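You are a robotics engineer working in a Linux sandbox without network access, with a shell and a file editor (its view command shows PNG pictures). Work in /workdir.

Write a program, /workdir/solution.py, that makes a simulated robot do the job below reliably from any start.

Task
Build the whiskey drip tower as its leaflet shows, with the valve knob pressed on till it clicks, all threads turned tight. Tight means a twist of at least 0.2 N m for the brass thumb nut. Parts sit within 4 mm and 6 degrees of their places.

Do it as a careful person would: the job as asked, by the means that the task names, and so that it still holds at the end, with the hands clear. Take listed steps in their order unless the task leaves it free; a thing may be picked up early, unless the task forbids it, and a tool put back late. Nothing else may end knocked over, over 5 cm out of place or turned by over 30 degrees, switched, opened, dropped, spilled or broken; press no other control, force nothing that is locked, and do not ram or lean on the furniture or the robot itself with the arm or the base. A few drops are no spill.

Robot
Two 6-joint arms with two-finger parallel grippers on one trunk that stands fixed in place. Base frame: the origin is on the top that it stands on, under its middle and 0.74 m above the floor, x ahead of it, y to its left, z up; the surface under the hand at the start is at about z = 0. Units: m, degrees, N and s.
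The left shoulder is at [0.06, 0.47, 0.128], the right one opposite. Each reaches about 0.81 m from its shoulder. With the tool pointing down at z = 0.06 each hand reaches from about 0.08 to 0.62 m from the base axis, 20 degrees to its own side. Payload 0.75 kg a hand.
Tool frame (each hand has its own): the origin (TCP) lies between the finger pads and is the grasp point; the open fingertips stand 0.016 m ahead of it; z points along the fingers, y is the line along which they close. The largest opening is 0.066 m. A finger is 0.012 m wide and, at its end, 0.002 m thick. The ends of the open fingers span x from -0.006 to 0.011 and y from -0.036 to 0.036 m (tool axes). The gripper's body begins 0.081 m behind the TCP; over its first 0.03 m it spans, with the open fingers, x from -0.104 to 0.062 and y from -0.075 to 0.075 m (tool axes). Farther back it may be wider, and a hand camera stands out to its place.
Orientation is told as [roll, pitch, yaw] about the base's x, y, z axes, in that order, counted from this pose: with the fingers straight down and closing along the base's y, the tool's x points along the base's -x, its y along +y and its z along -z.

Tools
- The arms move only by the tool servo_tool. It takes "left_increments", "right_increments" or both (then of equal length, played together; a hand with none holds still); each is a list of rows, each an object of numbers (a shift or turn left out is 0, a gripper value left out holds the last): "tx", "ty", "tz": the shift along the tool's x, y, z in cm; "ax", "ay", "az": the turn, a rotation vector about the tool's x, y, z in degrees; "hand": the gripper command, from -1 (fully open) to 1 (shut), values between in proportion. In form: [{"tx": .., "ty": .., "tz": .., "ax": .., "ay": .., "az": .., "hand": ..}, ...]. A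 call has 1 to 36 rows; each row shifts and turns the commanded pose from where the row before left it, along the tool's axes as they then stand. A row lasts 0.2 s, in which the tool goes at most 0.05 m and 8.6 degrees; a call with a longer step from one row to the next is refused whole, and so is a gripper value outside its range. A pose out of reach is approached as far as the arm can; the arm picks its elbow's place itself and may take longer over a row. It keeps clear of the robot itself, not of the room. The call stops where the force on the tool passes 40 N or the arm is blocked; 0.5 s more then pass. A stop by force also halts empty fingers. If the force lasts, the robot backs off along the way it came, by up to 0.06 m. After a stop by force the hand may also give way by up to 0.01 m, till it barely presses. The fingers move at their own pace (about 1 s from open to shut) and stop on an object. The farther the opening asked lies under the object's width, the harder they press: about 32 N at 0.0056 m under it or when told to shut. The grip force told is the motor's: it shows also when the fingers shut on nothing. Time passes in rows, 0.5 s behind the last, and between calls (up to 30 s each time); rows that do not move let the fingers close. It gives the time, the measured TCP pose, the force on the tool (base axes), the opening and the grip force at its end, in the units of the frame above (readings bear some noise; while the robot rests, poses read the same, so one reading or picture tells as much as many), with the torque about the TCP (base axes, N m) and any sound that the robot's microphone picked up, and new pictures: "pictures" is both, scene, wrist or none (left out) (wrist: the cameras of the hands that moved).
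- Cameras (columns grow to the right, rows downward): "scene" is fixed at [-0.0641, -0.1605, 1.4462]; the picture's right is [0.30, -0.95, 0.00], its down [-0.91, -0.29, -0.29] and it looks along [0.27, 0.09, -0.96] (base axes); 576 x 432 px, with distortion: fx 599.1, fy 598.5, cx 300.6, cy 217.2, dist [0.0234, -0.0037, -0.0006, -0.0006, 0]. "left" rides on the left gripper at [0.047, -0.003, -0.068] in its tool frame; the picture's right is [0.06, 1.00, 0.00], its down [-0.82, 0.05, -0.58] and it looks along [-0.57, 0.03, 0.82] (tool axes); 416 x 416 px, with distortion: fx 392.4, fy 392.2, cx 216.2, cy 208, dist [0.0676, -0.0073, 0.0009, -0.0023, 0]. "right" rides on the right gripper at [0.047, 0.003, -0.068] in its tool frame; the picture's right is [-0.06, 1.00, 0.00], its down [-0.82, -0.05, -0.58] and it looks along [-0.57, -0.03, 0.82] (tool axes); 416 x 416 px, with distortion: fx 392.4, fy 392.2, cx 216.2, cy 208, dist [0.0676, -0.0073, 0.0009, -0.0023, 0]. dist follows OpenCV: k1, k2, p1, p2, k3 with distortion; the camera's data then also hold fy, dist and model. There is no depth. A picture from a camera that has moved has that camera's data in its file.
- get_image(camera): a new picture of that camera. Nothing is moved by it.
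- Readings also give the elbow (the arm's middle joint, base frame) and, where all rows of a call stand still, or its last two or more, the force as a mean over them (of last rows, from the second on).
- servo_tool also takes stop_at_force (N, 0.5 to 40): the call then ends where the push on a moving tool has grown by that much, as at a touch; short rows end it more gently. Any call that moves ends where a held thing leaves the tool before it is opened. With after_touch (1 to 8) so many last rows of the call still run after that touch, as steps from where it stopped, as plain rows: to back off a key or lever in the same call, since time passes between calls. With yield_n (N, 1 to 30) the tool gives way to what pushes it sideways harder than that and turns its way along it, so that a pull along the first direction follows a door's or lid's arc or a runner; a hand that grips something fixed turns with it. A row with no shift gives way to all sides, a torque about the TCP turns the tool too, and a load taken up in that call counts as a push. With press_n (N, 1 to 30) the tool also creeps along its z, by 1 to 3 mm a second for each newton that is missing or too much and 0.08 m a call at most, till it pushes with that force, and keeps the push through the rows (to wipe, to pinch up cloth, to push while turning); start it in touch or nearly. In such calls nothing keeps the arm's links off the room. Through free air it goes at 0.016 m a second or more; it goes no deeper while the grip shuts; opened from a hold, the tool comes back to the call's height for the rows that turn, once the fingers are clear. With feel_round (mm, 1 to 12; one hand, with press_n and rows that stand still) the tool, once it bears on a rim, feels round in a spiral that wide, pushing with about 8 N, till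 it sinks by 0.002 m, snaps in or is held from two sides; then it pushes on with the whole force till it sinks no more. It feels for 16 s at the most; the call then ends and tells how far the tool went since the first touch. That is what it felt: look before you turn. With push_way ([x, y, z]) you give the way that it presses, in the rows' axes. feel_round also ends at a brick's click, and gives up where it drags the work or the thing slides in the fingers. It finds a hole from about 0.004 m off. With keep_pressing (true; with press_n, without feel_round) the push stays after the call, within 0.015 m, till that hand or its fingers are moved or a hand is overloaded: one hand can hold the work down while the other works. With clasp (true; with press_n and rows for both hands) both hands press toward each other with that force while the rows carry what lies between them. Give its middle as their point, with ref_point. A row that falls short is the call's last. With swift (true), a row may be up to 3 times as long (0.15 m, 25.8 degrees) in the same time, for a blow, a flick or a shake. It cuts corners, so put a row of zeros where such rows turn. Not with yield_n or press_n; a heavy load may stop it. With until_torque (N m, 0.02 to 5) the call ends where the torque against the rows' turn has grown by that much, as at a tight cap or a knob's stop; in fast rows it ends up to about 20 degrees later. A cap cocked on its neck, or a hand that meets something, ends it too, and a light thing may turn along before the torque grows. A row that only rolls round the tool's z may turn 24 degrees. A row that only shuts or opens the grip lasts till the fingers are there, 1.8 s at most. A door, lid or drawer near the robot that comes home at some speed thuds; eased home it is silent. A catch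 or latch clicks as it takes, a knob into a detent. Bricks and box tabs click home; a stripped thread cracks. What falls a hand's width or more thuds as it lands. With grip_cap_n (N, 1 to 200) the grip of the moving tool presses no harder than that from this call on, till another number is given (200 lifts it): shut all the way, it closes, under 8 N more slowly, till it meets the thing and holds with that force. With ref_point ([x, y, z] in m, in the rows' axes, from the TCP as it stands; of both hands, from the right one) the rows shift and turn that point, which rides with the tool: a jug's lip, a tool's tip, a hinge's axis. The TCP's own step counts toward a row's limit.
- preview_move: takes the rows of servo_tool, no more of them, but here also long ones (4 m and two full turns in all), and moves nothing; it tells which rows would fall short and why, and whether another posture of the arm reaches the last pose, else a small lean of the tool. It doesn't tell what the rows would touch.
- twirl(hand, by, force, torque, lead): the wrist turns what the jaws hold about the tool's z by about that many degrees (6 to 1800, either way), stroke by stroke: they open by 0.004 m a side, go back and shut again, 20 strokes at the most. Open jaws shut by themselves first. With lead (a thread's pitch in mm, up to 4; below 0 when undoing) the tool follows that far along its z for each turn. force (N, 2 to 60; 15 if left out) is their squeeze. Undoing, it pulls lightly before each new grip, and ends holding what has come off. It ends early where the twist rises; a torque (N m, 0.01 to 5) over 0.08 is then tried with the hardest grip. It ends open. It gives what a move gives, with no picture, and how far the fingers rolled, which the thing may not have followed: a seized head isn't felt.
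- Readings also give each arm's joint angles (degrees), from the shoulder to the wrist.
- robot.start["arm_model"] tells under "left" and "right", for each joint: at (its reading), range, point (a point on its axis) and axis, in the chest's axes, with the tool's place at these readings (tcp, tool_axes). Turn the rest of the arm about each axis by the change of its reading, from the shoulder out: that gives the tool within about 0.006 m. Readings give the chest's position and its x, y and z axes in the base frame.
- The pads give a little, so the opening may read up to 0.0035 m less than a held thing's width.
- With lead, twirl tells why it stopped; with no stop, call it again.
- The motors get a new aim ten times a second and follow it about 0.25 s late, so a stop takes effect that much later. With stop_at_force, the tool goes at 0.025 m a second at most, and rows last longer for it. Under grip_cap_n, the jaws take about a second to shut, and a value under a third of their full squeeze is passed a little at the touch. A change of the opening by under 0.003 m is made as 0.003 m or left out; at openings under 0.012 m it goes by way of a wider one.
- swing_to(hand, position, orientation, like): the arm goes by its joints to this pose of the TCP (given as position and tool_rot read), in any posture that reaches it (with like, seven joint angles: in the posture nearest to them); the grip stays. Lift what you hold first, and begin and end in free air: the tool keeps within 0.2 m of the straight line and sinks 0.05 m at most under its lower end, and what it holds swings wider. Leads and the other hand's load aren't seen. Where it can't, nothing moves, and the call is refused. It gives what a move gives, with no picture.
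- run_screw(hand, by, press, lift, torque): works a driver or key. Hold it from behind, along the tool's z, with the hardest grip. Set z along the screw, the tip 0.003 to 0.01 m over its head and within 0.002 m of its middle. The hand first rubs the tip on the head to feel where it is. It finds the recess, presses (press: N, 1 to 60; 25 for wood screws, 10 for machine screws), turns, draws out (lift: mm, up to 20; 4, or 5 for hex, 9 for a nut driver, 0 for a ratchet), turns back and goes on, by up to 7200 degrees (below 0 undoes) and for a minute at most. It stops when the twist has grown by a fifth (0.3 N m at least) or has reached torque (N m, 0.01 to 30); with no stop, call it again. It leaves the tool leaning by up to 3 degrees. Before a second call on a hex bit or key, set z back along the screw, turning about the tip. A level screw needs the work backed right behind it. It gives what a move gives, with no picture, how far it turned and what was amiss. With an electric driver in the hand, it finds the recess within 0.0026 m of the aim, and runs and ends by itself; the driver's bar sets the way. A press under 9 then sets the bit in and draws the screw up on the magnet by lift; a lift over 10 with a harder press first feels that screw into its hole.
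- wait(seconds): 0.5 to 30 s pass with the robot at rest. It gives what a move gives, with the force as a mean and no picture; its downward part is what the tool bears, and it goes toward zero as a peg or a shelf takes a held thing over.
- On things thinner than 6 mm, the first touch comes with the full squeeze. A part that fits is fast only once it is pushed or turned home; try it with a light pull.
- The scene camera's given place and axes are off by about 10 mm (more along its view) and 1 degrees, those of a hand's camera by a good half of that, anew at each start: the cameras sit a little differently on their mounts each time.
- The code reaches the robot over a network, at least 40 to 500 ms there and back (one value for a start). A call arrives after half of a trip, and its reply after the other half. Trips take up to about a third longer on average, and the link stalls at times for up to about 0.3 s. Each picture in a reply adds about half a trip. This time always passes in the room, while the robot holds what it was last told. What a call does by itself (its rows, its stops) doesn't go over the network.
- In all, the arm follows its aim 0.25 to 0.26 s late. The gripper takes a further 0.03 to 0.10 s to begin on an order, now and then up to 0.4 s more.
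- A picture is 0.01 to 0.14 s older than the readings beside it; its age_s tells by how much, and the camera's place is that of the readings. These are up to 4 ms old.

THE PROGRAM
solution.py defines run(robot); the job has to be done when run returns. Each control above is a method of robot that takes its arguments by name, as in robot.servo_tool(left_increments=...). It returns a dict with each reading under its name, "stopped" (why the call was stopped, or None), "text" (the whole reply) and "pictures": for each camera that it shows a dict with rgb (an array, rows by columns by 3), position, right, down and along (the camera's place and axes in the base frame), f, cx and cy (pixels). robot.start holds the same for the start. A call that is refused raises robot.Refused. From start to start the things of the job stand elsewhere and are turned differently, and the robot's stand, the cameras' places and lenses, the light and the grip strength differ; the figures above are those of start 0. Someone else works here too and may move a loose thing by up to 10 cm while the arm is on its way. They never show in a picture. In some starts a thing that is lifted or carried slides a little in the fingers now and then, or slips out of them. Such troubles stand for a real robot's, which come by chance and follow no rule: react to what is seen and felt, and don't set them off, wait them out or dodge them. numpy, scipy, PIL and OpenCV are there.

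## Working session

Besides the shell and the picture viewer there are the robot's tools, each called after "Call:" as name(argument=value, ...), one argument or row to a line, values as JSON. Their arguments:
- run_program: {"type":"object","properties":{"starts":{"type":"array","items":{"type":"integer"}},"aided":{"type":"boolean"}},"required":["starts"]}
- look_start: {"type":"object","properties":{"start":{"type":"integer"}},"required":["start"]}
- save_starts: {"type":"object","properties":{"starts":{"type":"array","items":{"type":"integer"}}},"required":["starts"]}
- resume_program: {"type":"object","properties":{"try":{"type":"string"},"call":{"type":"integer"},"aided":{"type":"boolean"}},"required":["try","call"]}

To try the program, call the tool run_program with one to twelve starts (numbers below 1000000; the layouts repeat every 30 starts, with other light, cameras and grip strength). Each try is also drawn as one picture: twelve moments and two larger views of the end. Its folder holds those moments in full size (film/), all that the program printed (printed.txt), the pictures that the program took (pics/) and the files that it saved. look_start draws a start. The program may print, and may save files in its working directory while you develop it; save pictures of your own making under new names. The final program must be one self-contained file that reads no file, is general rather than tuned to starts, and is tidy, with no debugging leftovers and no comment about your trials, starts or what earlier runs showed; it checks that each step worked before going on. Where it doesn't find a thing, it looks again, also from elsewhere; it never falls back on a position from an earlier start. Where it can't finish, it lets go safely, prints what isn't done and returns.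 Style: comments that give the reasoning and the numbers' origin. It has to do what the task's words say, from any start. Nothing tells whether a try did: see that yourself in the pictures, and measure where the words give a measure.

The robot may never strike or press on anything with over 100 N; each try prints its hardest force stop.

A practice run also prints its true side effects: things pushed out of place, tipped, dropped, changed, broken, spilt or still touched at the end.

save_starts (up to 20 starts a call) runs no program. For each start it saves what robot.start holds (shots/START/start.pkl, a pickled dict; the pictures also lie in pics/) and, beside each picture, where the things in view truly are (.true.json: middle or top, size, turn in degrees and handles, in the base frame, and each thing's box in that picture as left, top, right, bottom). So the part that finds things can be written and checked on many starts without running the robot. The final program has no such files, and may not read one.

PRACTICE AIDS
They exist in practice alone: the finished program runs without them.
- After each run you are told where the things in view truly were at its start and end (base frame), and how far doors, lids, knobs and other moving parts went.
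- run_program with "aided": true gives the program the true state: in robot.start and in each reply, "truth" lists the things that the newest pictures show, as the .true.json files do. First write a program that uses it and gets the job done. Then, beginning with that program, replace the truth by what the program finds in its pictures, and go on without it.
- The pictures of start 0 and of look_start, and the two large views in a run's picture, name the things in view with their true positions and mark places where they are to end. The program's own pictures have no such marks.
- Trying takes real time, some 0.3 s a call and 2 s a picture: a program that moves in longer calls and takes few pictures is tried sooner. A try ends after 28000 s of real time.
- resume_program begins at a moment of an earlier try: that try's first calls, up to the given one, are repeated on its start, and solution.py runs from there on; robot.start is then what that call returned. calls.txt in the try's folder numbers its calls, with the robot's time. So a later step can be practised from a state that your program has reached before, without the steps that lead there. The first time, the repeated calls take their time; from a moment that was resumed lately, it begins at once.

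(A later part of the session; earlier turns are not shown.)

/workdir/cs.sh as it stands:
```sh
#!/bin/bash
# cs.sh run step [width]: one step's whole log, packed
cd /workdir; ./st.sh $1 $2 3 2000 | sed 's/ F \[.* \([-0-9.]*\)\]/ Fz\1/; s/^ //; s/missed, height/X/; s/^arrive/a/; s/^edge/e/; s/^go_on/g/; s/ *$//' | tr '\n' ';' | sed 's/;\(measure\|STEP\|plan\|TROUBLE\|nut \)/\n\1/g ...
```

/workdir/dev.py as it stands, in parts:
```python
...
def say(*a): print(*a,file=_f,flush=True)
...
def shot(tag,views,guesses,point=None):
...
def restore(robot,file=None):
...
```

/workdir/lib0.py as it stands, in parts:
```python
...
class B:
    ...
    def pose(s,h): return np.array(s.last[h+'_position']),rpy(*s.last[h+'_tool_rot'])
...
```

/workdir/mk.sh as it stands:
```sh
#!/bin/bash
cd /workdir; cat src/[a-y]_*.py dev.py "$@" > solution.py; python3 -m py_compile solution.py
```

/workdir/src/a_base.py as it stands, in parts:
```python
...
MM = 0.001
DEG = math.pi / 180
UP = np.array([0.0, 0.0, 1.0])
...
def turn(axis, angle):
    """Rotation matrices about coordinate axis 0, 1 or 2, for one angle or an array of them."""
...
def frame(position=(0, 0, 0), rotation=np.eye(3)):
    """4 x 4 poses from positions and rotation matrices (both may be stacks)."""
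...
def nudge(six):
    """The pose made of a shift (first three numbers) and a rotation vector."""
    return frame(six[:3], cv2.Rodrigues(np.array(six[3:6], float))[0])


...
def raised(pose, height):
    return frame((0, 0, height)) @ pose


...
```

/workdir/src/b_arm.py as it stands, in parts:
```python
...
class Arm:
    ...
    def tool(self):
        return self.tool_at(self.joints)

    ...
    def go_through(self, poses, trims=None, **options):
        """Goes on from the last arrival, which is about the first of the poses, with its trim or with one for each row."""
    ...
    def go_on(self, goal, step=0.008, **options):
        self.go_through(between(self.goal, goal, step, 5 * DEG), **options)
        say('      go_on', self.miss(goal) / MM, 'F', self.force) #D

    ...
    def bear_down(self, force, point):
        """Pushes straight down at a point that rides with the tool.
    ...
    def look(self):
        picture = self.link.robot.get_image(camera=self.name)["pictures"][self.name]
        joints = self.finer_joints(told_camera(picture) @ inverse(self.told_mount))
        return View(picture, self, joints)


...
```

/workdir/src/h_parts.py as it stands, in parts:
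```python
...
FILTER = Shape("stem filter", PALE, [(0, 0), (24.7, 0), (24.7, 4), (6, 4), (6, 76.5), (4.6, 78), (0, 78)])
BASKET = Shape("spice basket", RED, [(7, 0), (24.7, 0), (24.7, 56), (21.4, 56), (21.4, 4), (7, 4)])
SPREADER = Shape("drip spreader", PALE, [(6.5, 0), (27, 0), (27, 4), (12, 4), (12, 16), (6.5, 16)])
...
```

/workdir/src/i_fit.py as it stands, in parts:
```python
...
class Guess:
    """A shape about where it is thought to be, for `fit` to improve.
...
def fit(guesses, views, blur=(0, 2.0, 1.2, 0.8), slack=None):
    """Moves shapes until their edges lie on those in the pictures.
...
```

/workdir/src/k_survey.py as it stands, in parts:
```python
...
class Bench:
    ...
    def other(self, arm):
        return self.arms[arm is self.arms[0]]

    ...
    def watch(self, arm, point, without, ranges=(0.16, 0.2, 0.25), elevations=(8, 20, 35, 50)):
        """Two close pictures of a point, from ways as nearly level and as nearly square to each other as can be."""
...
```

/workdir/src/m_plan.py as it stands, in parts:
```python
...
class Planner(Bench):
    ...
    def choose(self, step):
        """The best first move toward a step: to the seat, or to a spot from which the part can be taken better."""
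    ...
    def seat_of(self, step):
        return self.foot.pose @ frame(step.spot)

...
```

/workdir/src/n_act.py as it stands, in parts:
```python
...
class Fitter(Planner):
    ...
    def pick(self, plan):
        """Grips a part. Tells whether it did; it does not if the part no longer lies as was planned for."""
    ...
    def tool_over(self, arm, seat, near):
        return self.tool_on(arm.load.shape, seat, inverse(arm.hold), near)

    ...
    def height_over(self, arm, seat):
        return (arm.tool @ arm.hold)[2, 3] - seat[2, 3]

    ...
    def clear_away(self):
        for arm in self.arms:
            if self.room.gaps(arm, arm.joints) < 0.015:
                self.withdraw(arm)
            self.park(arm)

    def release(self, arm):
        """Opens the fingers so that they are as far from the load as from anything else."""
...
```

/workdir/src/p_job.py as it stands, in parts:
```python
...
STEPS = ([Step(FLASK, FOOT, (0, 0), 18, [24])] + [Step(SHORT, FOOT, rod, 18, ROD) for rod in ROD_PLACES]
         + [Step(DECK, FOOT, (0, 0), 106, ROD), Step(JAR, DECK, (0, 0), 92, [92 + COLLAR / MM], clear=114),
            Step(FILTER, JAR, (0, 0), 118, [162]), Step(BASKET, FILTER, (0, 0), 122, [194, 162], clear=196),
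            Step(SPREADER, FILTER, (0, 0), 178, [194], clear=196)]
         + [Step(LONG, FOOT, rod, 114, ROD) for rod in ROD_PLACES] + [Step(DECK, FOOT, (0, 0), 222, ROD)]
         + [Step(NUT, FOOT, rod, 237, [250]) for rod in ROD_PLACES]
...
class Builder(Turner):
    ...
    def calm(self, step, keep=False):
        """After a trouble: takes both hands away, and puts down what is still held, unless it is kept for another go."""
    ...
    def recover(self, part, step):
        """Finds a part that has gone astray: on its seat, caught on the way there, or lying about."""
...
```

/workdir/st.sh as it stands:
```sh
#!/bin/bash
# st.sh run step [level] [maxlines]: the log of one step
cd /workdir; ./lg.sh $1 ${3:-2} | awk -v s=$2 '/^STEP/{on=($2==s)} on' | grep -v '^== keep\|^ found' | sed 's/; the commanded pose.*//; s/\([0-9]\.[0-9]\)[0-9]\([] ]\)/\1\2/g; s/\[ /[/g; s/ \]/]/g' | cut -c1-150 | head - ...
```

```bash
cd /workdir; (echo "STEP 8"; cat runs/043_start68/log.txt) > /tmp/l; cp /tmp/l runs/043_start68/log.txt; ./cs.sh 043_start68 8 1500 | sed 's/^e \[[^;]*;//; s/;a \[[^;]*//g; s/\(;\|^\)e \[[^;]*//g' | cut -c1-380 | head -50
```

```text
STEP 8;t 1235.1;restore ../040_start68/ck_trouble_1235.1.pkl
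STEP 8 drip spreader t=1244;tower [-0.2 0.5 0.] yaw 0.0 2472;inspect [-0.3 2.2 5.4] tilt 2.7 score 0.5 #1;caught? [-0.4 2.3 6.8] tilt 3.5 score 0.8 #2
plan spreader left lean -24 w 24.0 cost 0.8 fall 0 from [374.7 19.4 184.7];refit [0.4 0.3 -0.4] z 184.4 tilt 3.1 score 0.7 0.7 #3;refit [0.0 0.0 0.4] z 184.7 tilt 3.0 score 0.7 0.7 #4;g [1.1 1.3 0.6] Fz4.1;gripped 22.5 33.3 [-0.8 -1.3 -0.9];g [-0.2 2.2 -1.6] Fz6.1;press [0.1 -0. -0.1] Fz6.9;in hand [-0.9 0.3 -0.1] [0.1 -0.1 -0.0] score 0.7 0.7 0 #5;g [-0.7 1.7 -6.2] Fz4.8;rub [
;g [0.3 0.8 -5.7] Fz5.;rub [-0.2 2.4 -5.2] Fz4.1;gate 5.1 X 4.3
;g [0.7 0.8 -5.9] Fz1.3;rub [-1.0 2.0 -5.0] Fz2.6;gate 5.1 X 4.1
;g [0.7 0.8 -5.3] Fz3.1;rub [-0.6 0.6 -5.2] Fz2.3;gate 5.1 X 4.3
;g [0.3 -0.8 -5.3] Fz3.5;rub [0.9 -0.4 -5.0] Fz1.9;gate 5.1 X 4.1
;g [0.7 -0.0 -5.0] Fz2.5;rub [-0.1 1.5 -4.7] Fz7.6;gate 5.1 X 3.8
g [0.1 1.1 -5.0] Fz4.;rub [-0.4 1.5 -4.8] Fz3.9;gate 5.1 X 3.9
;g [0.4 0.8 -4.7] Fz4.6;rub [0.3 1.1 -4.6] Fz3.5;gate 5.1 X 3.7
lowered to 3.7;inspect [0.9 0.0 4.0] tilt 2.7 score 0.6 #6;inspect [0.1 2.2 4.2] tilt 2.4 score 0.8 #7
TROUBLE the drip spreader is not on its seat
STEP 8 drip spreader t=1428;tower [0.1 -0.0 0.] yaw -0.0 2408;inspect [0.1 2.2 4.3] tilt 2.5 score 0.8 #8;caught? [-1.2 2.0 4.8] tilt 2.8 score 0.7 #9
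plan spreader left lean 64 w 24.0 cost 1.1 fall 0 from [374.1 19.1 182.7];refit [1.6 0.1 -0.3] z 182.4 tilt 2.5 score 0.7 0.7 #10;refit [-0.5 0.2 0.6] z 183.1 tilt 2.1 score 0.6 0.6 #11;g [0.0 0.3 -0.2] Fz-1.4;gripped 22.6 33.2 [0.7 -1.4 1.8];press [0.6 -1.9 -0.0] Fz4.8;in hand [-0.3 0.2 1.3] [0.0 0.3 0.1] score 0.5 0.5 0 #12;g [-0.2 0.3 -4.6] Fz6.;rub [0.6 0.2 -4.6] Fz4.8;gate
;g [-0.3 0.4 -4.6] Fz4.1;rub [-0.3 0.5 -4.5] Fz1.1;gate 4.4 X 3.5
;g [-0.6 1.6 -4.7] Fz3.3;rub [-1.1 0.7 -4.4] Fz1.4;gate 4.4 X 3.5
g [-0.7 0.9 -4.6] Fz3.4;rub [-0.7 0.4 -4.5] Fz-0.4;gate 4.4 X 3.5
;g [-0.7 0.6 -4.5] Fz3.6;rub [-1.7 1.4 -4.4] Fz2.3;gate 4.4 X 3.4
;g [-1.6 0.7 -4.5] Fz3.8;rub [-1.8 1.3 -4.5] Fz0.5;gate 4.4 X 3.5
;g [-0.8 1.8 -4.3] Fz4.4;rub [-1.8 1.7 -4.2] Fz2.1;gate 4.4 X 3.2
;g [-1.4 0.8 -4.4] Fz2.;rub [0. 1.1 -4.2] Fz2.2;gate 4.4 X 3.3
lowered to 3.3;inspect [0.5 -2.2 3.] tilt 1.1 score 0.7 #13;inspect [0.1 1.3 3.5] tilt 0.8 score 0.8 #14
TROUBLE the drip spreader is not on its seat
STEP 8 drip spreader t=1630;tower [-0.1 -0.1 0.] yaw -0.0 2412;inspect [1.1 0.9 3.3] tilt 0.3 score 0.8 #15;caught? [0.7 2.2 3.7] tilt 0.7 score 0.7 #16
plan spreader left lean -64 w 24.0 cost 0.8 fall 0 from [376.0 19.2 181.6];refit [-0.0 -1.0 -0.0] z 181.6 tilt 1.3 score 0.6 0.7 #17;refit [0.1 -0.5 -0.1] z 181.4 tilt 0.7 score 0.7 0.8 #18;g [0.6 1.0 -0.9] Fz1.1;gripped 22.5 33.3 [-0.2 -1.3 0.8];press [1.3 -1.8 0.1] Fz4.8;in hand [-0.4 0.2 0.8] [0.1 -0.3 -0.3] score 0.7 0.7 0 #19;g [-0.0 0.5 -4.0] Fz6.3;rub [-0.5 1.3 -4.0] Fz3
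;g [-0.3 0.4 -3.9] Fz5.3;press [0.2 -0.4 -0.2] Fz8.7;in hand [-0.0 0.0 0.1] [0.0 -0.2 -0.0] score 0.7 0.7 0 #20;lowered to 2.8;inspect [1.4 0.1 2.7] tilt 2.4 score 0.7 #21;inspect [2.8 3.0 2.8] tilt 1.9 score 0.7 #22
TROUBLE the drip spreader is not on its seat
STEP 8 drip spreader t=1744;tower [0.1 0.1 0.] yaw 0.0 2504;inspect [2.9 3.0 2.5] tilt 1.7 score 0.8 #23;caught? [2.7 4.0 3.] tilt 1.8 score 0.8 #24
plan spreader left lean 24 w 24.0 cost 1.1 fall 0 from [378.1 21.1 180.9];refit [-0.2 -0.8 -0.3] z 180.6 tilt 2.3 score 0.7 0.7 #25;refit [-0.0 -0.7 -0.5] z 180.1 tilt 2.2 score 0.8 0.8 #26;g [-0.2 -0.8 -2.3] Fz2.4;gripped 22.9 33.3 [0.9 -0.4 2.0];press [0. 0. 0.] Fz7.3;lowered to 2.2;inspect [0.3 -1.4 2.0] tilt 1.5 score 0.7 #27;
```

```bash
cd /workdir; cat > j2.py <<'E'
LAST=9
def run1(robot):
    b,x=restore(robot,'../040_start68/ck_trouble_1235.1.pkl')
    step=STEPS[8];b.calm(step)
    part=[p for p in b.room.parts if p.shape is SPREADER][0]
    b.recover(part,step);b.clear_away();plan=b.choose(step);say(plan.arm.name,plan.grasp.lean);b.pick(plan);arm=plan.arm;seat=b.seat_of(step);oth=b.other(arm)
    pt=seat[:3,3]
    b.watch(oth,pt-0.02*UP,[p for p in b.room.parts if p.shape in(SPREADER,BASKET,FILTER)],(0.16,0.2),(8,))
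    def see(tag):
        v=oth.look();G=fit([Guess(SPREADER,arm.tool@arm.hold,2*MM,2*DEG),Guess(BASKET,b.seat_of(STEPS[7]),2*MM,2*DEG)],[v]);shot(tag,[v],G[:1],pt-0.02*UP)
        say(tag,'h %.1f'%(b.height_over(arm,seat)/MM),(arm.tool@arm.hold)[:2,2]/DEG,'F',arm.force,[(g.pose[:3,3]-pt)/MM for g in G])
    see('grip')
    base=b.tool_over(arm,frame((*(arm.tool@arm.hold)[:2,3],pt[2])),arm.tool);h=b.height_over(arm,seat)
    arm.go_on(raised(arm.goal,0.01),0.002);see('up')
    arm.go_on(raised(base,-1*MM),0.002);see('down')
    c=(arm.tool@arm.hold)[:3,3]+0.006*UP;under=arm.goal
    def about(v): return np.array([frame(c)@nudge(np.r_[0,0,0,w])@frame(-c)@under for w in v])
    for a in(8,):
        arm.go_through(about([(0,0,a*DEG*s) for s in(0,.5,1,1,.5,0,-.5,-1,-1,-.5,0)]));see('twist%d'%a)
    for a in(2.5,5):
        for k in range(4):
            w=turn(2,k*math.pi/2)[:,0]*a*DEG
            arm.go_through(about([0*w,w/2,w]));see('tilt%.0f_%d'%(a,k));arm.go_through(about([w,w/2,0*w]))
    for f in(8,12,16,20,24):
        if b.height_over(arm,seat)<1*MM: break
        arm.bear_down(f,c);see('bear%d'%f)
    arm.bear_down(0,c);b.release(arm);see('end')
E
./mk.sh j2.py
```

```text
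(no output)
```

Call:
resume_program(
  try="040_start68",
  call=601,
)

```text
start 68: the program ran to its end; ended at 1359 s after 70 calls; force stops 0; side effects: none; picture: runs/044_start68/film.png
truly, at the start (base frame, m): tower foot middle [0.381, 0.018, 0.125], turned -77.0 degrees; catch flask middle [0.371, -0.329, 0.042], turned 47.0 degrees; short copper spacer middle [0.275, 0.175, 0.052], turned -90.0 degrees; long black spacer middle [0.325, 0.2, 0.062], turned -90.0 degrees; short copper spacer middle [0.275, 0.225, 0.052], turned -90.0 degrees; long black spacer middle [0.325, 0.25, 0.062], turned -90.0 degrees; short copper spacer middle [0.275, 0.275, 0.052], turned -90.0 degrees; long black spacer middle [0.325, 0.3, 0.062], turned -90.0 degrees; walnut tower deck middle [0.458, 0.366, 0.024], turned -90.0 degrees; walnut tower deck middle [0.458, 0.214, 0.024], turned -90.0 degrees; clear spice jar middle [0.39, -0.17, 0.045], turned -90.0 degrees; stem filter middle [0.095, -0.124, 0.039], turned 119.0 degrees; spice basket middle [0.253, -0.364, 0.036], turned 91.0 degrees; drip spreader middle [0.492, -0.398, 0.016], turned 144.0 degrees; amber whiskey tank middle [0.154, 0.061, 0.041], turned -67.0 degrees; valve rod middle [0.49, -0.27, 0.057], turned -90.0 degrees
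truly, at the end (base frame, m): tower foot middle [0.381, 0.018, 0.125], turned -77.0 degrees; catch flask middle [0.376, 0.017, 0.052], turned -156.0 degrees; short copper spacer middle [0.43, 0.029, 0.062], turned 167.0 degrees; long black spacer middle [0.325, 0.2, 0.062], turned -90.0 degrees; short copper spacer middle [0.325, 0.061, 0.062], turned 129.0 degrees; long black spacer middle [0.325, 0.25, 0.062], turned -90.0 degrees; short copper spacer middle [0.35, -0.046, 0.062], turned -137.0 degrees; long black spacer middle [0.325, 0.3, 0.062], turned -90.0 degrees; walnut tower deck middle [0.384, 0.018, 0.11], turned -76.0 degrees; walnut tower deck middle [0.458, 0.214, 0.024], turned -90.0 degrees; clear spice jar middle [0.375, 0.019, 0.127], turned -9.0 degrees; stem filter middle [0.375, 0.018, 0.157], turned 8.0 degrees; spice basket middle [0.375, 0.018, 0.15], turned -124.0 degrees; drip spreader middle [0.375, 0.018, 0.186], turned -163.0 degrees; amber whiskey tank middle [0.154, 0.061, 0.041], turned -67.0 degrees; valve rod middle [0.49, -0.27, 0.057], turned -90.0 degrees
```

```bash
cd /workdir; grep -v '^ *\[\|arrive' runs/044_start68/log.txt | sed 's/array//g' | cut -c1-170; ls runs/044_start68/dbg/*.jpg | xargs -n1 basename | tr '\n' ' '
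```

```text
t 1235.1
restore ../040_start68/ck_trouble_1235.1.pkl
   tower [-0.04  0.63  0.  ] yaw -0.00 2472
   inspect [-0.69  2.25  3.08] tilt 3.8 score 0.42
   caught? [-0.68  3.35  7.  ] tilt 2.9 score 0.80
left -24
   refit [ 0.24 -0.78 -0.37] z 184.5 tilt 3.1 score 0.71 0.72
   refit [ 0.56  0.   -0.03] z 184.5 tilt 3.0 score 0.73 0.70
      go_on [-0.21 -0.47  0.37] F [-0.2 -0.2  2.8]
   gripped 22.5 32.3 [-0.28  0.18 -1.26]
grip h 6.6 [-0.16 -0.36] F [-1.3  1.2  1.9] [([0.17, 2.21, 6.73]), ([ -3.47,   0.81, -55.99])]
      go_on [1.86 0.57 4.78] F [-4.   4.8 -2.9]
up h 13.1 [ 0.17 -0.4 ] F [-4.   4.8 -2.9] [([-1.42,  1.54, 13.66]), ([ -2.44,   1.27, -49.12])]
      go_on [ 0.89  1.4  -7.39] F [ 3.7 -5.2  6.1]
down h 6.4 [-0.67  0.73] F [ 3.7 -5.2  6.1] [([-1.07,  0.57,  6.58]), ([ -4.09,  -0.19, -55.98])]
twist8 h 4.8 [-0.39  0.66] F [ 4.1 -4.6  4.1] [([-1.15,  0.34,  5.01]), ([ -3.18,   0.14, -55.96])]
tilt2_0 h 4.8 [-0.49 -2.03] F [-5.4  6.3  1.7] [([0.2 , 0.81, 4.72]), ([ -3.2 ,   0.34, -55.84])]
tilt2_1 h 4.4 [1.98 0.52] F [-3.5  4.7  2.8] [([-0.04,  1.27,  5.08]), ([ -3.22,   0.39, -55.98])]
tilt2_2 h 4.4 [-0.3   3.02] F [ 3.4 -4.4  3.8] [([-0.24,  1.63,  4.66]), ([ -2.85,   1.32, -55.96])]
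tilt2_3 h 4.0 [-2.81  0.69] F [ 4.8 -4.9  4.9] [([0.14, 0.99, 3.58]), ([ -2.74,   0.42, -55.99])]
tilt5_0 h 3.3 [-0.66 -4.27] F [-2.6  4.   1.9] [([-1.01,  1.91,  2.98]), ([ -2.56,   1.01, -55.98])]
tilt5_1 h 3.0 [4.48 0.61] F [-4.2  5.   2. ] [([-2.5 ,  1.61,  2.31]), ([ -2.88,   1.46, -55.96])]
tilt5_2 h 2.6 [-0.46  5.11] F [ 4.7 -5.3  3.6] [([-0.76,  1.54,  2.89]), ([ -2.16,   1.37, -55.87])]
tilt5_3 h 2.4 [-5.24  0.53] F [ 4.1 -4.4  3.9] [([-0.33,  0.97,  2.65]), ([ -3.12,   0.  , -56.04])]
bear8 h 1.1 [-0.47  0.05] F [-1.7  1.8 10.2] [([-1.29,  1.02,  0.95]), ([ -2.38,   0.91, -55.7 ])]
bear12 h -0.4 [-0.34  0.  ] F [ 0.1  1.  13.9] [([-1.95,  1.45, -0.06]), ([ -3.38,   0.68, -56.38])]
end h -0.1 [-0.33  0.01] F [ 1.  -2.7  1.1] [([-1.51,  1.1 ,  0.07]), ([ -3.63,   0.37, -56.29])]
END t=1357 real 208
001_inspect.jpg 002_caught.jpg 003_refit.jpg 004_refit.jpg 005_grip.jpg 006_up.jpg 007_down.jpg 008_twist8.jpg 009_tilt2_0.jpg 010_tilt2_1.jpg 011_tilt2_2.jpg 012_tilt2_3.jpg 013_tilt5_0.jpg 014_tilt5_1.jpg 015_tilt5_2.jpg 016_tilt5_3.jpg 017_bear8.jpg 018_bear12.jpg 019_end.jpg 
```

```bash
cd /workdir && wc -l src/*.py && cat mk.sh && cat dev.py job.py j2.py
```

```text
   120 src/a_base.py
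   301 src/b_arm.py
   117 src/c_view.py
   100 src/d_cal.py
   233 src/f_room.py
   133 src/g_shape.py
    39 src/h_parts.py
   111 src/i_fit.py
   222 src/j_find.py
   239 src/k_survey.py
   238 src/m_plan.py
   342 src/n_act.py
   144 src/o_turn.py
   260 src/p_job.py
  2599 total
#!/bin/bash
cd /workdir; cat src/[a-y]_*.py dev.py "$@" > solution.py; python3 -m py_compile solution.py
import pickle,sys,time,os,glob
_f=open('log.txt','w')
def say(*a): print(*a,file=_f,flush=True)
np.set_printoptions(precision=2,suppress=True,linewidth=220)
def extra(r): return ' | '.join(l for l in r['text'].split('\n') if not l.startswith(('t:','left','right','chest','stops so')))[:400]
CAP=11000
def note(r):
    if time.time()-T0>CAP: raise RuntimeError('time cap')
    if r.get('stopped') or extra(r): say('      !! t=%.0f'%r['t'],r.get('stopped') or '',extra(r))
T0=time.time();VIEWS=[];_n=[0]
def vplain(v): return dict({k:x for k,x in v.__dict__.items() if k in('focal','centre','size','rgb','joints','opening','tool','pose')},name=v.arm.name,told=v.arm.told_mount,cal=(v.arm.offset,v.arm.base,v.arm.mount))
def vdump(v,tag=''):
    with open('later.pkl' if tag else 'views.pkls','ab') as f: pickle.dump(dict(vplain(v),tag=tag),f)
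def wrap(angle): return (angle + math.pi) % (2 * math.pi) - math.pi
def vsave(f='later.pkl'):
    if VIEWS: pickle.dump([dict(vplain(v),tag=t) for v,t in VIEWS],open(f,'wb'))
def shot(tag,views,guesses,point=None):
    _n[0]+=1;ims=[];os.makedirs('dbg',exist_ok=True)
    for v in views:
        im=cv2.resize(v.rgb[...,::-1],None,fx=2,fy=2,interpolation=cv2.INTER_CUBIC)
        for g,col in zip(guesses,((0,255,0),(255,0,255),(255,255,0))):
            p,_,d=g.shape.edges(carry(inverse(g.pose),v.eye));p=carry(g.pose,p[d])
            if g.focus: p=p[length(p-g.focus[0])<g.focus[1]]
            uv=v.project(p)
            for x,y in uv[v.clear_at(uv)]: cv2.circle(im,(int(2*x+1),int(2*y+1)),1,col,-1)
        c=np.clip(2*v.project(carry(guesses[0].pose,guesses[0].shape.middle) if point is None else point),250,582)
        ims.append(cv2.getRectSubPix(im,(500,500),tuple(map(float,c))))
    if ims: cv2.imwrite('dbg/%03d_%s.jpg'%(_n[0],tag),np.hstack(ims))
    say('      [%d]'%_n[0])
    pickle.dump(([vplain(v) for v in views],[(g.shape.name,g.pose) for g in guesses]),open('dbg/%03d.pkl'%_n[0],'wb'))
SHAPES={s.name:s for s in globals().values() if isinstance(s,Shape)}
class _P(pickle.Pickler):
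    def persistent_id(self,o): return o.name if isinstance(o,Shape) else STEPS.index(o) if isinstance(o,Step) else 'LINK' if isinstance(o,Link) else None
def keep(b,tag,**extra):
    t=b.link.reading['t'];_P(open('ck_%s_%.1f.pkl'%(tag,t),'wb')).dump((b,extra));tag=='hover' or say('== keep',tag,t,'cpu %.0f real %.0f'%(time.process_time(),time.time()-T0),rss())
def restore(robot,file=None):
    link=Link(robot);s=os.getcwd().split('_start')[-1]
    class U(pickle.Unpickler):
        def persistent_load(self,k): return link if k=='LINK' else STEPS[k] if isinstance(k,int) else SHAPES[k]
        def find_class(self,m,n): return globals()[n] if n in globals() and m.startswith('<') else super().find_class(m,n)
    dt=lambda x:round(abs(float(x.split('_')[-1][:-4])-robot.start['t']),1)
    f=[x for x in glob.glob('../*_start%s/ck_*.pkl'%s) if dt(x)<4];f=sorted(x for x in f if dt(x)==min(map(dt,f)));say('t',robot.start['t'])
    f=[file] if file else [x for x in f if 'trouble' not in x] or f
    if f:
        say('restore',f[-1]);b,x=U(open(f[-1],'rb')).load()
        if not hasattr(b.room,'pegs'): b.room.pegs=[b.room.fixed.pop()]
        if not hasattr(b,'placed'):
            del b.step
            b.marks=[];b.secured=set();b.placed={};V=[]
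            for st in STEPS:
                for p in b.room.parts:
                    if p.fitted and p.shape is st.shape and length(p.pose[:3,3]-b.seat_of(st)[:3,3])<.01: b.placed[st]=p
            for d in pickle.load(open(os.path.dirname(f[-1])+'/views.pkl','rb')):
                v=View.__new__(View);v.__dict__.update(d);v.arm=b.arms[d['name']=='right'];V.append(v)
            b.learn_slab(V)
        for k,v in dict(failed=[],shaken=False,plan=None,weighed=set()).items(): b.__dict__.setdefault(k,v)
        return b,x
TRACK=[]
def track(a):
    r=a.link.reading;TRACK.append((r['t'],a.name,a.aim.copy(),a.joints,a.force,np.array(r[a.name+'_moment']),a.load.shape.name if a.load else None))
LAST=20
def run(robot):
    import types
    m=sys.modules.setdefault(__name__,types.ModuleType(__name__));m.__dict__.update({k:v for k,v in globals().items() if isinstance(v,type)})
    try: run1(robot)
    except Exception:
        import traceback;say(traceback.format_exc())
    vsave();pickle.dump(TRACK,open('track.pkl','wb'));say('END t=%.0f real %.0f'%(TRACK[-1][0] if TRACK else 0,time.time()-T0))
def run1(robot):
    if robot.start['t']: b,x=restore(robot)
    else:
        b=Builder(robot);b.survey();vsave('views.pkl');VIEWS.clear();keep(b,'done')
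    try: b.build()
    except Trouble as e: say('GIVE UP',e)
    b.stand_back()
    say('LEFT',[STEPS.index(s) for s in STEPS if not b.is_done(s)])
LAST=9
def run1(robot):
    b,x=restore(robot,'../040_start68/ck_trouble_1235.1.pkl')
    step=STEPS[8];b.calm(step)
    part=[p for p in b.room.parts if p.shape is SPREADER][0]
    b.recover(part,step);b.clear_away();plan=b.choose(step);say(plan.arm.name,plan.grasp.lean);b.pick(plan);arm=plan.arm;seat=b.seat_of(step);oth=b.other(arm)
    pt=seat[:3,3]
    b.watch(oth,pt-0.02*UP,[p for p in b.room.parts if p.shape in(SPREADER,BASKET,FILTER)],(0.16,0.2),(8,))
    def see(tag):
        v=oth.look();G=fit([Guess(SPREADER,arm.tool@arm.hold,2*MM,2*DEG),Guess(BASKET,b.seat_of(STEPS[7]),2*MM,2*DEG)],[v]);shot(tag,[v],G[:1],pt-0.02*UP)
        say(tag,'h %.1f'%(b.height_over(arm,seat)/MM),(arm.tool@arm.hold)[:2,2]/DEG,'F',arm.force,[(g.pose[:3,3]-pt)/MM for g in G])
    see('grip')
    base=b.tool_over(arm,frame((*(arm.tool@arm.hold)[:2,3],pt[2])),arm.tool);h=b.height_over(arm,seat)
    arm.go_on(raised(arm.goal,0.01),0.002);see('up')
    arm.go_on(raised(base,-1*MM),0.002);see('down')
    c=(arm.tool@arm.hold)[:3,3]+0.006*UP;under=arm.goal
    def about(v): return np.array([frame(c)@nudge(np.r_[0,0,0,w])@frame(-c)@under for w in v])
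    for a in(8,):
        arm.go_through(about([(0,0,a*DEG*s) for s in(0,.5,1,1,.5,0,-.5,-1,-1,-.5,0)]));see('twist%d'%a)
    for a in(2.5,5):
        for k in range(4):
            w=turn(2,k*math.pi/2)[:,0]*a*DEG
            arm.go_through(about([0*w,w/2,w]));see('tilt%.0f_%d'%(a,k));arm.go_through(about([w,w/2,0*w]))
    for f in(8,12,16,20,24):
        if b.height_over(arm,seat)<1*MM: break
        arm.bear_down(f,c);see('bear%d'%f)
    arm.bear_down(0,c);b.release(arm);see('end')
```

```bash
cd /workdir && cat src/n_act.py
```

```text
# ---------------------------------------------------------------- taking and fitting parts

HOVER = 12 * MM     # how far over the first possible touch a part is lined up
# Where a load is offered, one try after the other: x and y in mm, and a turn in degrees for a deck.
# The tightest fits take it within about 0.8 mm, and pictures tell their place about as well.
OFFERS = [(0, 0, 0), (1, 0, 0.4), (-0.5, 0.9, -0.4), (-0.5, -0.9, 0.4),
          (0, 0, 0), (0.6, 1, 0.4), (-1.2, 0, -0.4), (0.6, -1, -0.4)]
RUB = 1.6 * MM
COLLAR = 8.5 * MM   # how far over their seats the collars of jar and tank meet the rim of a deck's hole or a stand


class Step:
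    """Where a part goes: on or into `onto`, at `spot` and `height` (mm, the foot's axes).

    `gates` are the heights at which its underside has to get past an edge, and above `clear` it is in the open.
    """

    def __init__(self, shape, onto, spot, height, gates, clear=None):
        self.shape, self.onto, self.spot = shape, onto, np.array([*spot, height]) * MM
        self.gates = [(gate - height) * MM for gate in gates]
        self.clear = ((clear or gates[0]) - height) * MM


def seen_well(guess, share=0.66):
    """A part that is there shows about three quarters of its edges, and one of glass under half; asks a share of that."""
    return guess.score > share * (0.45 if guess.shape.glassy else 0.76)


class Fitter(Planner):
    def __init__(self, robot):
        super().__init__(robot)
        self.placed = {}    # for each step, the part that was put there

    def fitted(self, shape):
        """The highest part of a shape in the tower."""
        return max((part for part in self.room.parts if part.shape is shape and part.fitted),
                   key=lambda part: part.pose[2, 3])

    def hiding(self, *shown):
        """What may stand between a camera and the given parts."""
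        solids = [solid for part in self.room.known() if part not in shown and not part.shape.glassy
                  for solid in part.shape.solids(part.pose)]
        return solids + [solid for arm in self.arms if arm.load for solid in arm_solids(arm, arm.joints)[:6]]

    def refit(self, part, views):
        """Takes a part's pose from pictures. It has to show in the newest one, or else it has gone astray."""
        hiding = self.hiding(part)
        guess, *others = [fit([Guess(part.shape, pose, 2 * MM, 6 * DEG, hiding=hiding)], views)[0]
                          for pose in [part.pose] + ways_of_lying(part.shape, part.pose)]
        guess = max([guess] + [other for other in others if other.score > guess.score + 0.04], key=lambda each: each.score)
        newest = fit([Guess(part.shape, guess.pose, 0.7 * MM, DEG, hiding=hiding)], views[-1:], (1.2, 0.8))[0]
        say('   refit', (guess.pose[:3, 3] - part.pose[:3, 3]) / MM, 'z %.1f' % (guess.pose[2, 3] / MM), 'tilt %.1f' % (tilt_of(guess.pose) / DEG), 'score %.2f %.2f' % (guess.score, newest.score)) #D
        shot('refit', views, [guess]) #D
        part.astray = not seen_well(newest, 0.6 if others else 0.48)
        if not part.astray:
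            part.pose = settled(part.shape, guess.pose)

    def pick(self, plan):
        """Grips a part. Tells whether it did; it does not if the part no longer lies as was planned for."""
        arm, part, grasp, planned = plan.arm, plan.part, plan.grasp, plan.part.pose

        def best_tool():
            tools, cost = self.pick_costs(arm, part, part.pose, [grasp])
            if not np.isfinite(cost.min()):
                raise NoWay("the grasp chosen does not suit the %s as it lies" % part.shape.name)
            return tools[0, cost.argmin()]

        def as_planned():
            return not part.astray and part.pose[:3, 2] @ planned[:3, 2] > math.cos(25 * DEG)

        # The first look is from some 45 degrees off the one that the hand will have just before it takes the part.
        sight = (best_tool() @ arm.mount)[:3, 2]
        arm.grip(OPEN)
        first = self.look_at(arm, part.middle, (0.18, 0.24) if part.shape.round else (0.26, 0.32), (40, 55, 75),
                             without=[part], prefer=lambda _, sights: 3 * (sights @ sight - 0.7) ** 2)
        views = [first] if first else []
        if views:
            self.refit(part, views)
        if not as_planned():
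            return False
        aimed = best_tool()
        arm.grip(grasp.opening)
        self.room.travel(arm, arm.joints_for(aimed @ frame((0, 0, -RUN_IN))))
        self.refit(part, views + [arm.look()])
        if not as_planned():
            return False
        tool = self.tool_on(part.shape, part.pose, grasp.tool, aimed)
        relative = inverse(part.pose) @ tool
        arm.arrive(tool @ frame((0, 0, -0.028)), tool[:3, 2])
        # From here until it is in the hand, a trouble may well have pushed the part.
        part.astray = True
        arm.go_on(tool, stop_at_force=25)
        if length(arm.tool[:3, 3] - tool[:3, 3]) > 3.5 * MM:
            arm.arrive(tool, tool[:3, 2], 1.2 * MM)
        if length(arm.tool[:3, 3] - tool[:3, 3]) > 6 * MM:
            raise Trouble("the hand does not get to the %s" % part.shape.name)
        arm.grip(0)
        say('   gripped %.1f' % (arm.width / MM), arm.link.reading[arm.name + '_grip_force'], (arm.tool[:3, 3] - tool[:3, 3]) / MM) #D
        # The pads bring the part to their middle, and square to them.
        middle = carry(inverse(relative), (0, 0, 0.01))
        slide = (carry(inverse(arm.tool) @ part.pose, middle) - carry(inverse(relative), middle)) * (1, 0, 1)
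        arm.load, arm.grasp, arm.hold = part, grasp, frame(slide) @ inverse(relative)
        part.astray = False
        if not arm.holding:
            raise Trouble("the fingers did not close on the %s as they should" % part.shape.name)
        if part.shape is DECK and 0.015 < part.pose[2, 3] < 0.025:
            self.room.pegs.append(block(part.pose, DECK.plate[0] - 0.02 * UP, DECK.plate[1] - 0.012 * UP))
        return True

    def find_load(self, arm, own, others=()):
        """Finds how the load sits, and tells whether it shows well; it may have slid along the pads and swung
        about their axis. The hand's own picture tells little of a swing, so that is left to the other hand's."""
        grip = own.tool @ frame((0, 0, 0.01))

        def tried(swing, shift, twist, blur):
            pose = grip @ frame(rotation=turn(1, swing)) @ inverse(grip) @ own.tool @ arm.hold
            return fit([Guess(arm.load.shape, pose, (shift, 0.8 * MM, shift), (DEG, twist, DEG), own.tool[:3, :3],
                              self.hiding(arm.load) if others else (), (grip[:3, 3], 1))],
                       [own, *others], blur, [0] + [2 * MM] * len(others))[0]

        # The load is taken to have moved far only if that fits clearly better.
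        best = tried(0, 1 * MM, 2 * DEG if others else 0.4 * DEG, (0, 3, 1.5, 0.8))
        kept = best.score
        for swings in ([0], np.arange(-75, 76, 10) * DEG) if others else ([0],):
            for swing in swings:
                guess = tried(swing, 3 * MM, 5 * DEG if others else 0.4 * DEG, (0, 6, 3, 1.5, 0.8))
                if guess.score > max(best.score, kept + 0.06) and seen_well(guess, 0.5):
                    best = guess
            if seen_well(best, 0.8):
                break
        change = inverse(own.tool) @ best.pose @ inverse(arm.hold) #D
        say('   in hand', carry(change, (0, 0, 0.01)) / MM - (0, 0, 10), rotation_vector(change[:3, :3]) / DEG, 'score %.2f %.2f' % (kept, best.score), len(others)) #D
        shot('hand', fit.views, [best], grip[:3, 3]) #D
        if seen_well(best, 0.4):
            arm.hold = inverse(own.tool) @ best.pose
        return seen_well(best, 0.6)

    def in_hand(self, arm, closely=False):
        """Checks the load in the hand's own picture and, if asked to or if that leaves a doubt, from the side."""
        if not arm.holding:
            raise Trouble("the %s has left the hand" % arm.load.shape.name)
        if closely or not self.find_load(arm, arm.look()):
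            other = self.other(arm)
            others = self.watch(other, carry(arm.tool @ arm.hold, arm.load.shape.middle), [arm.load], (0.2, 0.25))
            self.park(other)
            self.find_load(arm, arm.look(), others)

    @staticmethod
    def tool_on(shape, pose, relative, near):
        """The tool's pose with a part at `pose`; about a round part it is turned so that it stands about as in `near`."""
        if shape.round:
            wanted, got = (inverse(pose) @ near)[:3, 1], relative[:3, 1]
            pose = pose @ turn_pose(math.atan2(wanted[1], wanted[0]) - math.atan2(got[1], got[0]))
        return pose @ relative

    def tool_over(self, arm, seat, near):
        return self.tool_on(arm.load.shape, seat, inverse(arm.hold), near)

    def bring(self, arm, place, closely=False):
        """Carries the load to above a place; gives the tool's pose with it there."""
        for last in (False, True):
            near, cost = self.best_tool(arm, place)
            if not np.isfinite(cost):
                raise NoWay("the %s cannot be put there as it is held" % arm.load.shape.name)
            above = raised(near, place.entry + 0.026)
            if length((above - arm.tool)[:3, 3]) > 0.02 or abs(arm.joints_for(above) - arm.joints).max() > 12 * DEG:
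                self.room.travel(arm, arm.joints_for(above))
            if not last:
                self.in_hand(arm, closely)
        return near

    def measure(self, arm, step):
        """Finds the load and what it goes onto in the same pictures.

        Gives the seat as this arm finds it, or None if the load is not in the hand as was thought.
        """
        onto, load, other = self.fitted(step.onto), arm.load, self.other(arm)
        for last in (False, True):
            seat = self.seat_of(step)
            point = seat[:3, 3] + step.clear * UP
            others = self.watch(other, point + 0.008 * UP, [load], (0.16, 0.2, 0.25) if load.shape.round else (0.22, 0.28))
            own = arm.look()
            held = Guess(load.shape, own.tool @ arm.hold, 1.5 * MM, 2 * DEG, hiding=self.hiding(load))
            cover = [] if load.shape.glassy else load.shape.solids(held.pose)
            target = Guess(onto.shape, onto.pose, (1.5 * MM, 1.5 * MM, 0.8 * MM), (0.2 * DEG, 0.2 * DEG, 0.5 * DEG),
                           hiding=self.hiding(onto) + cover, focus=(point, 0.045 if load.shape.round else 0.1))
            fit([held, target], [own] + others, slack=[0] + [2 * MM] * len(others))
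            found = target.pose @ inverse(onto.pose) @ seat
            shift = carry(found, step.clear * UP) - point
            say('   measure: load-entry', (held.pose[:3, 3] - point - shift) / MM, 'tilt', held.pose[:2, 2] / DEG, 'seat moved', shift / MM, 'scores %.2f %.2f' % (held.score, target.score), [round(yaw_of(v.pose[:, [2, 0, 1]]) / DEG) for v in [own] + others], '' if load.shape.round else 'yaw %.2f' % (wrap(yaw_of(held.pose) - yaw_of(found)) / DEG)) #D
            shot('measure', fit.views, [held, target], point) #D
            if seen_well(held, 0.6):
                arm.hold = inverse(own.tool) @ held.pose
            else:
                self.find_load(arm, own, others)
            if last or seen_well(target) and length(shift[:2]) < 2.8 * MM:
                break
            self.find_tower(other)
        self.park(other)
        if not seen_well(target, 0.4) and onto is not self.foot:
            onto.fitted, onto.astray = False, True
            raise Trouble("the %s does not show in its place" % onto.shape.name)
        if not seen_well(held, 0.6):
            return None
        # What it goes onto may lean a little, but the load is offered upright.
        return frame(seat[:3, 3] + shift, turn(2, yaw_of(found))) if seen_well(target, 0.4) else seat

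    def height_over(self, arm, seat):
        return (arm.tool @ arm.hold)[2, 3] - seat[2, 3]

    def line_up(self, arm, step, place):
        """Brings the load over its place; gives the seat as this arm finds it, or None if the load has slid."""
        near = self.bring(arm, place)
        arm.arrive(raised(self.tool_over(arm, place.pose, near), step.clear + HOVER), -UP, 1.5 * MM)
        seat = self.measure(arm, step)
        if seat is not None and step.clear > step.gates[0]:
            arm.glide(raised(self.tool_over(arm, seat, near), step.clear + HOVER))
        return seat

    def pass_gate(self, arm, seat, gate, guided):
        """Takes the load down past a height at which it may land on an edge; tells whether it got past.

        It is aimed only 8 mm lower, which the soft arm makes a push of 5 to 12 N. After a miss it is rubbed round
        a small circle, and then offered again at other spots.
        """
        near, past = arm.tool, max(gate - 4 * MM, 3 * MM)
        for x, y, yaw in OFFERS if guided else OFFERS[:4]:
            line = self.tool_over(arm, frame((x * MM, y * MM, 0)) @ seat @ turn_pose(yaw * DEG), near)
            if guided:
                arm.edge_down(raised(line, gate + 2.5 * MM))
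            else:
                arm.arrive(raised(line, gate + 4 * MM), -UP)
            under = raised(line, max(gate - 8 * MM, -1 * MM))
            arm.go_on(under, 2.5 * MM)
            if self.height_over(arm, seat) > past:
                self.shaken = True
                circle = turn(2, np.arange(15) * 30 * DEG)[..., 0] * RUB
                arm.go_through(np.array([under, *frame(circle) @ under, under]))
                say('      rub', arm.miss(under) / MM, 'F', arm.force) #D
            if self.height_over(arm, seat) < past:
                return True
            say('    gate %.1f missed, height %.1f' % (gate / MM, self.height_over(arm, seat) / MM)) #D
        return False

    def lift_off(self, arm, step):
        """Takes a load straight up until it is in the open."""
        arm.glide(raised(arm.tool, max(step.clear + 0.02 - self.height_over(arm, self.seat_of(step)), 0.01)))

    def lower(self, arm, seat, fall):
        """Takes a guided load down to `fall` over its seat, in pieces, so that a jam is noticed before it is forced;
        tells whether it got there."""
        def left():
            return self.height_over(arm, seat) - fall

        def freed():
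            # A load that has slid down in the fingers is there sooner than was thought.
            self.in_hand(arm)
            return left() < 3.5 * MM or self.pass_gate(arm, seat, left() + fall, True)

        jams = 0
        while (before := left()) > 6 * MM:
            arm.go_on(raised(arm.goal, -min(before - 2 * MM, 0.012)))
            if left() > 6 * MM and (left() > before - 3 * MM or arm.miss(arm.goal)[2] < -6 * MM):
                jams += 1
                if jams > 3 or not freed():
                    return False
        for force in () if fall else (4, 8):
            arm.press(-UP, force)
            if left() < 2.5 * MM or not freed():
                break
        say('   lowered to %.1f' % (left() / MM)) #D
        return left() < (6 * MM if fall else 3.5 * MM)

    def withdraw(self, arm):
        """Takes an empty hand away from what is between or next to its fingers, in straight pieces, into the open."""
        for _ in range(4):
            tool = arm.tool
            back = -unit(tool[:3, 2] * (1, 1, 0))
            goals = [frame(0.04 * unit(way)) @ tool for way in (-tool[:3, 2], UP, UP - tool[:3, 2], back, back + 0.3 * UP)]
            gaps = [self.room.gaps(arm, arm.joints_for(between(tool, goal, 5 * MM, DEG)[1:])) for goal in goals]
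            best = np.argmax([gap.min() + 0.1 * gap.mean() for gap in gaps])
            if gaps[best][-1] < self.room.gaps(arm, arm.joints) or gaps[best].min() < -0.5:
                return
            arm.glide(goals[best], 0.012)
            if gaps[best][-1] > 0.018:
                return

    def clear_away(self):
        for arm in self.arms:
            if self.room.gaps(arm, arm.joints) < 0.015:
                self.withdraw(arm)
            self.park(arm)

    def release(self, arm):
        """Opens the fingers so that they are as far from the load as from anything else."""
        part, plays = arm.load, np.array([8, 13, 18, 26]) * MM
        part.pose = arm.tool @ arm.hold
        openings = np.minimum(arm.grasp.width + plays, OPEN)
        room = [min(self.room.gaps(arm, arm.joints, opening=opening, without=[part]), (opening - arm.grasp.width) / 2)
                + 0.05 * opening for opening in openings]
        arm.grip(openings[np.argmax(room)] if part.shape.round else openings[1])
        arm.load = None
        return part

    def put_down(self, arm, place):
        # A slender part topples unless it is truly upright, which only a view from the side tells.
        shape = arm.load.shape
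        goal = self.tool_over(arm, place.pose, self.bring(arm, place, shape.height > 3 * shape.radius or shape in (JAR, TANK)))
        arm.arrive(raised(goal, place.entry + 6 * MM), -UP, 1.2 * MM)
        if place.entry:
            self.pass_gate(arm, place.pose, COLLAR, False)
        else:
            arm.go_on(raised(goal, 1 * MM))
        arm.press(-UP, 2)
        part = self.release(arm)
        part.astray = True
        self.withdraw(arm)
        self.refit(part, [arm.look()])

    def inspect(self, step, part, arm, seat=None):
        """Whether pictures show a part on its seat, to 3 mm and 4 degrees; if so it counts as fitted.

        If the arm has just measured the seat, one picture from where it stands may do.
        """
        views = [arm.look()] if seat is not None else []
        for closely in (False, True) if views else (True,):
            if closely:
                seat = self.seat_of(step)
                views += self.watch(arm, carry(seat, part.shape.height * UP), [part], (0.16, 0.22, 0.28), (20, 35, 55))
            guess = fit([Guess(part.shape, seat, 2 * MM, 2 * DEG, hiding=self.hiding(part))], views)[0]
            off = carry(guess.pose, part.shape.middle) - carry(seat, part.shape.middle)
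            say('   inspect', off / MM, 'tilt %.1f score %.2f' % (tilt_of(guess.pose) / DEG, guess.score)) #D
            shot('inspect', views, [guess]) #D
            # At the right height and upright, a part can only be on its seat, so sideways it is allowed the error
            # of the tower's own place as well.
            if seen_well(guess) and length(off * ((0.5, 0.5, 1) if closely else 1)) < 3 * MM and tilt_of(guess.pose) < 4 * DEG:
                part.pose, part.fitted, part.astray = self.seat_of(step), True, False
                self.placed[step] = part
                return True
        return False
```

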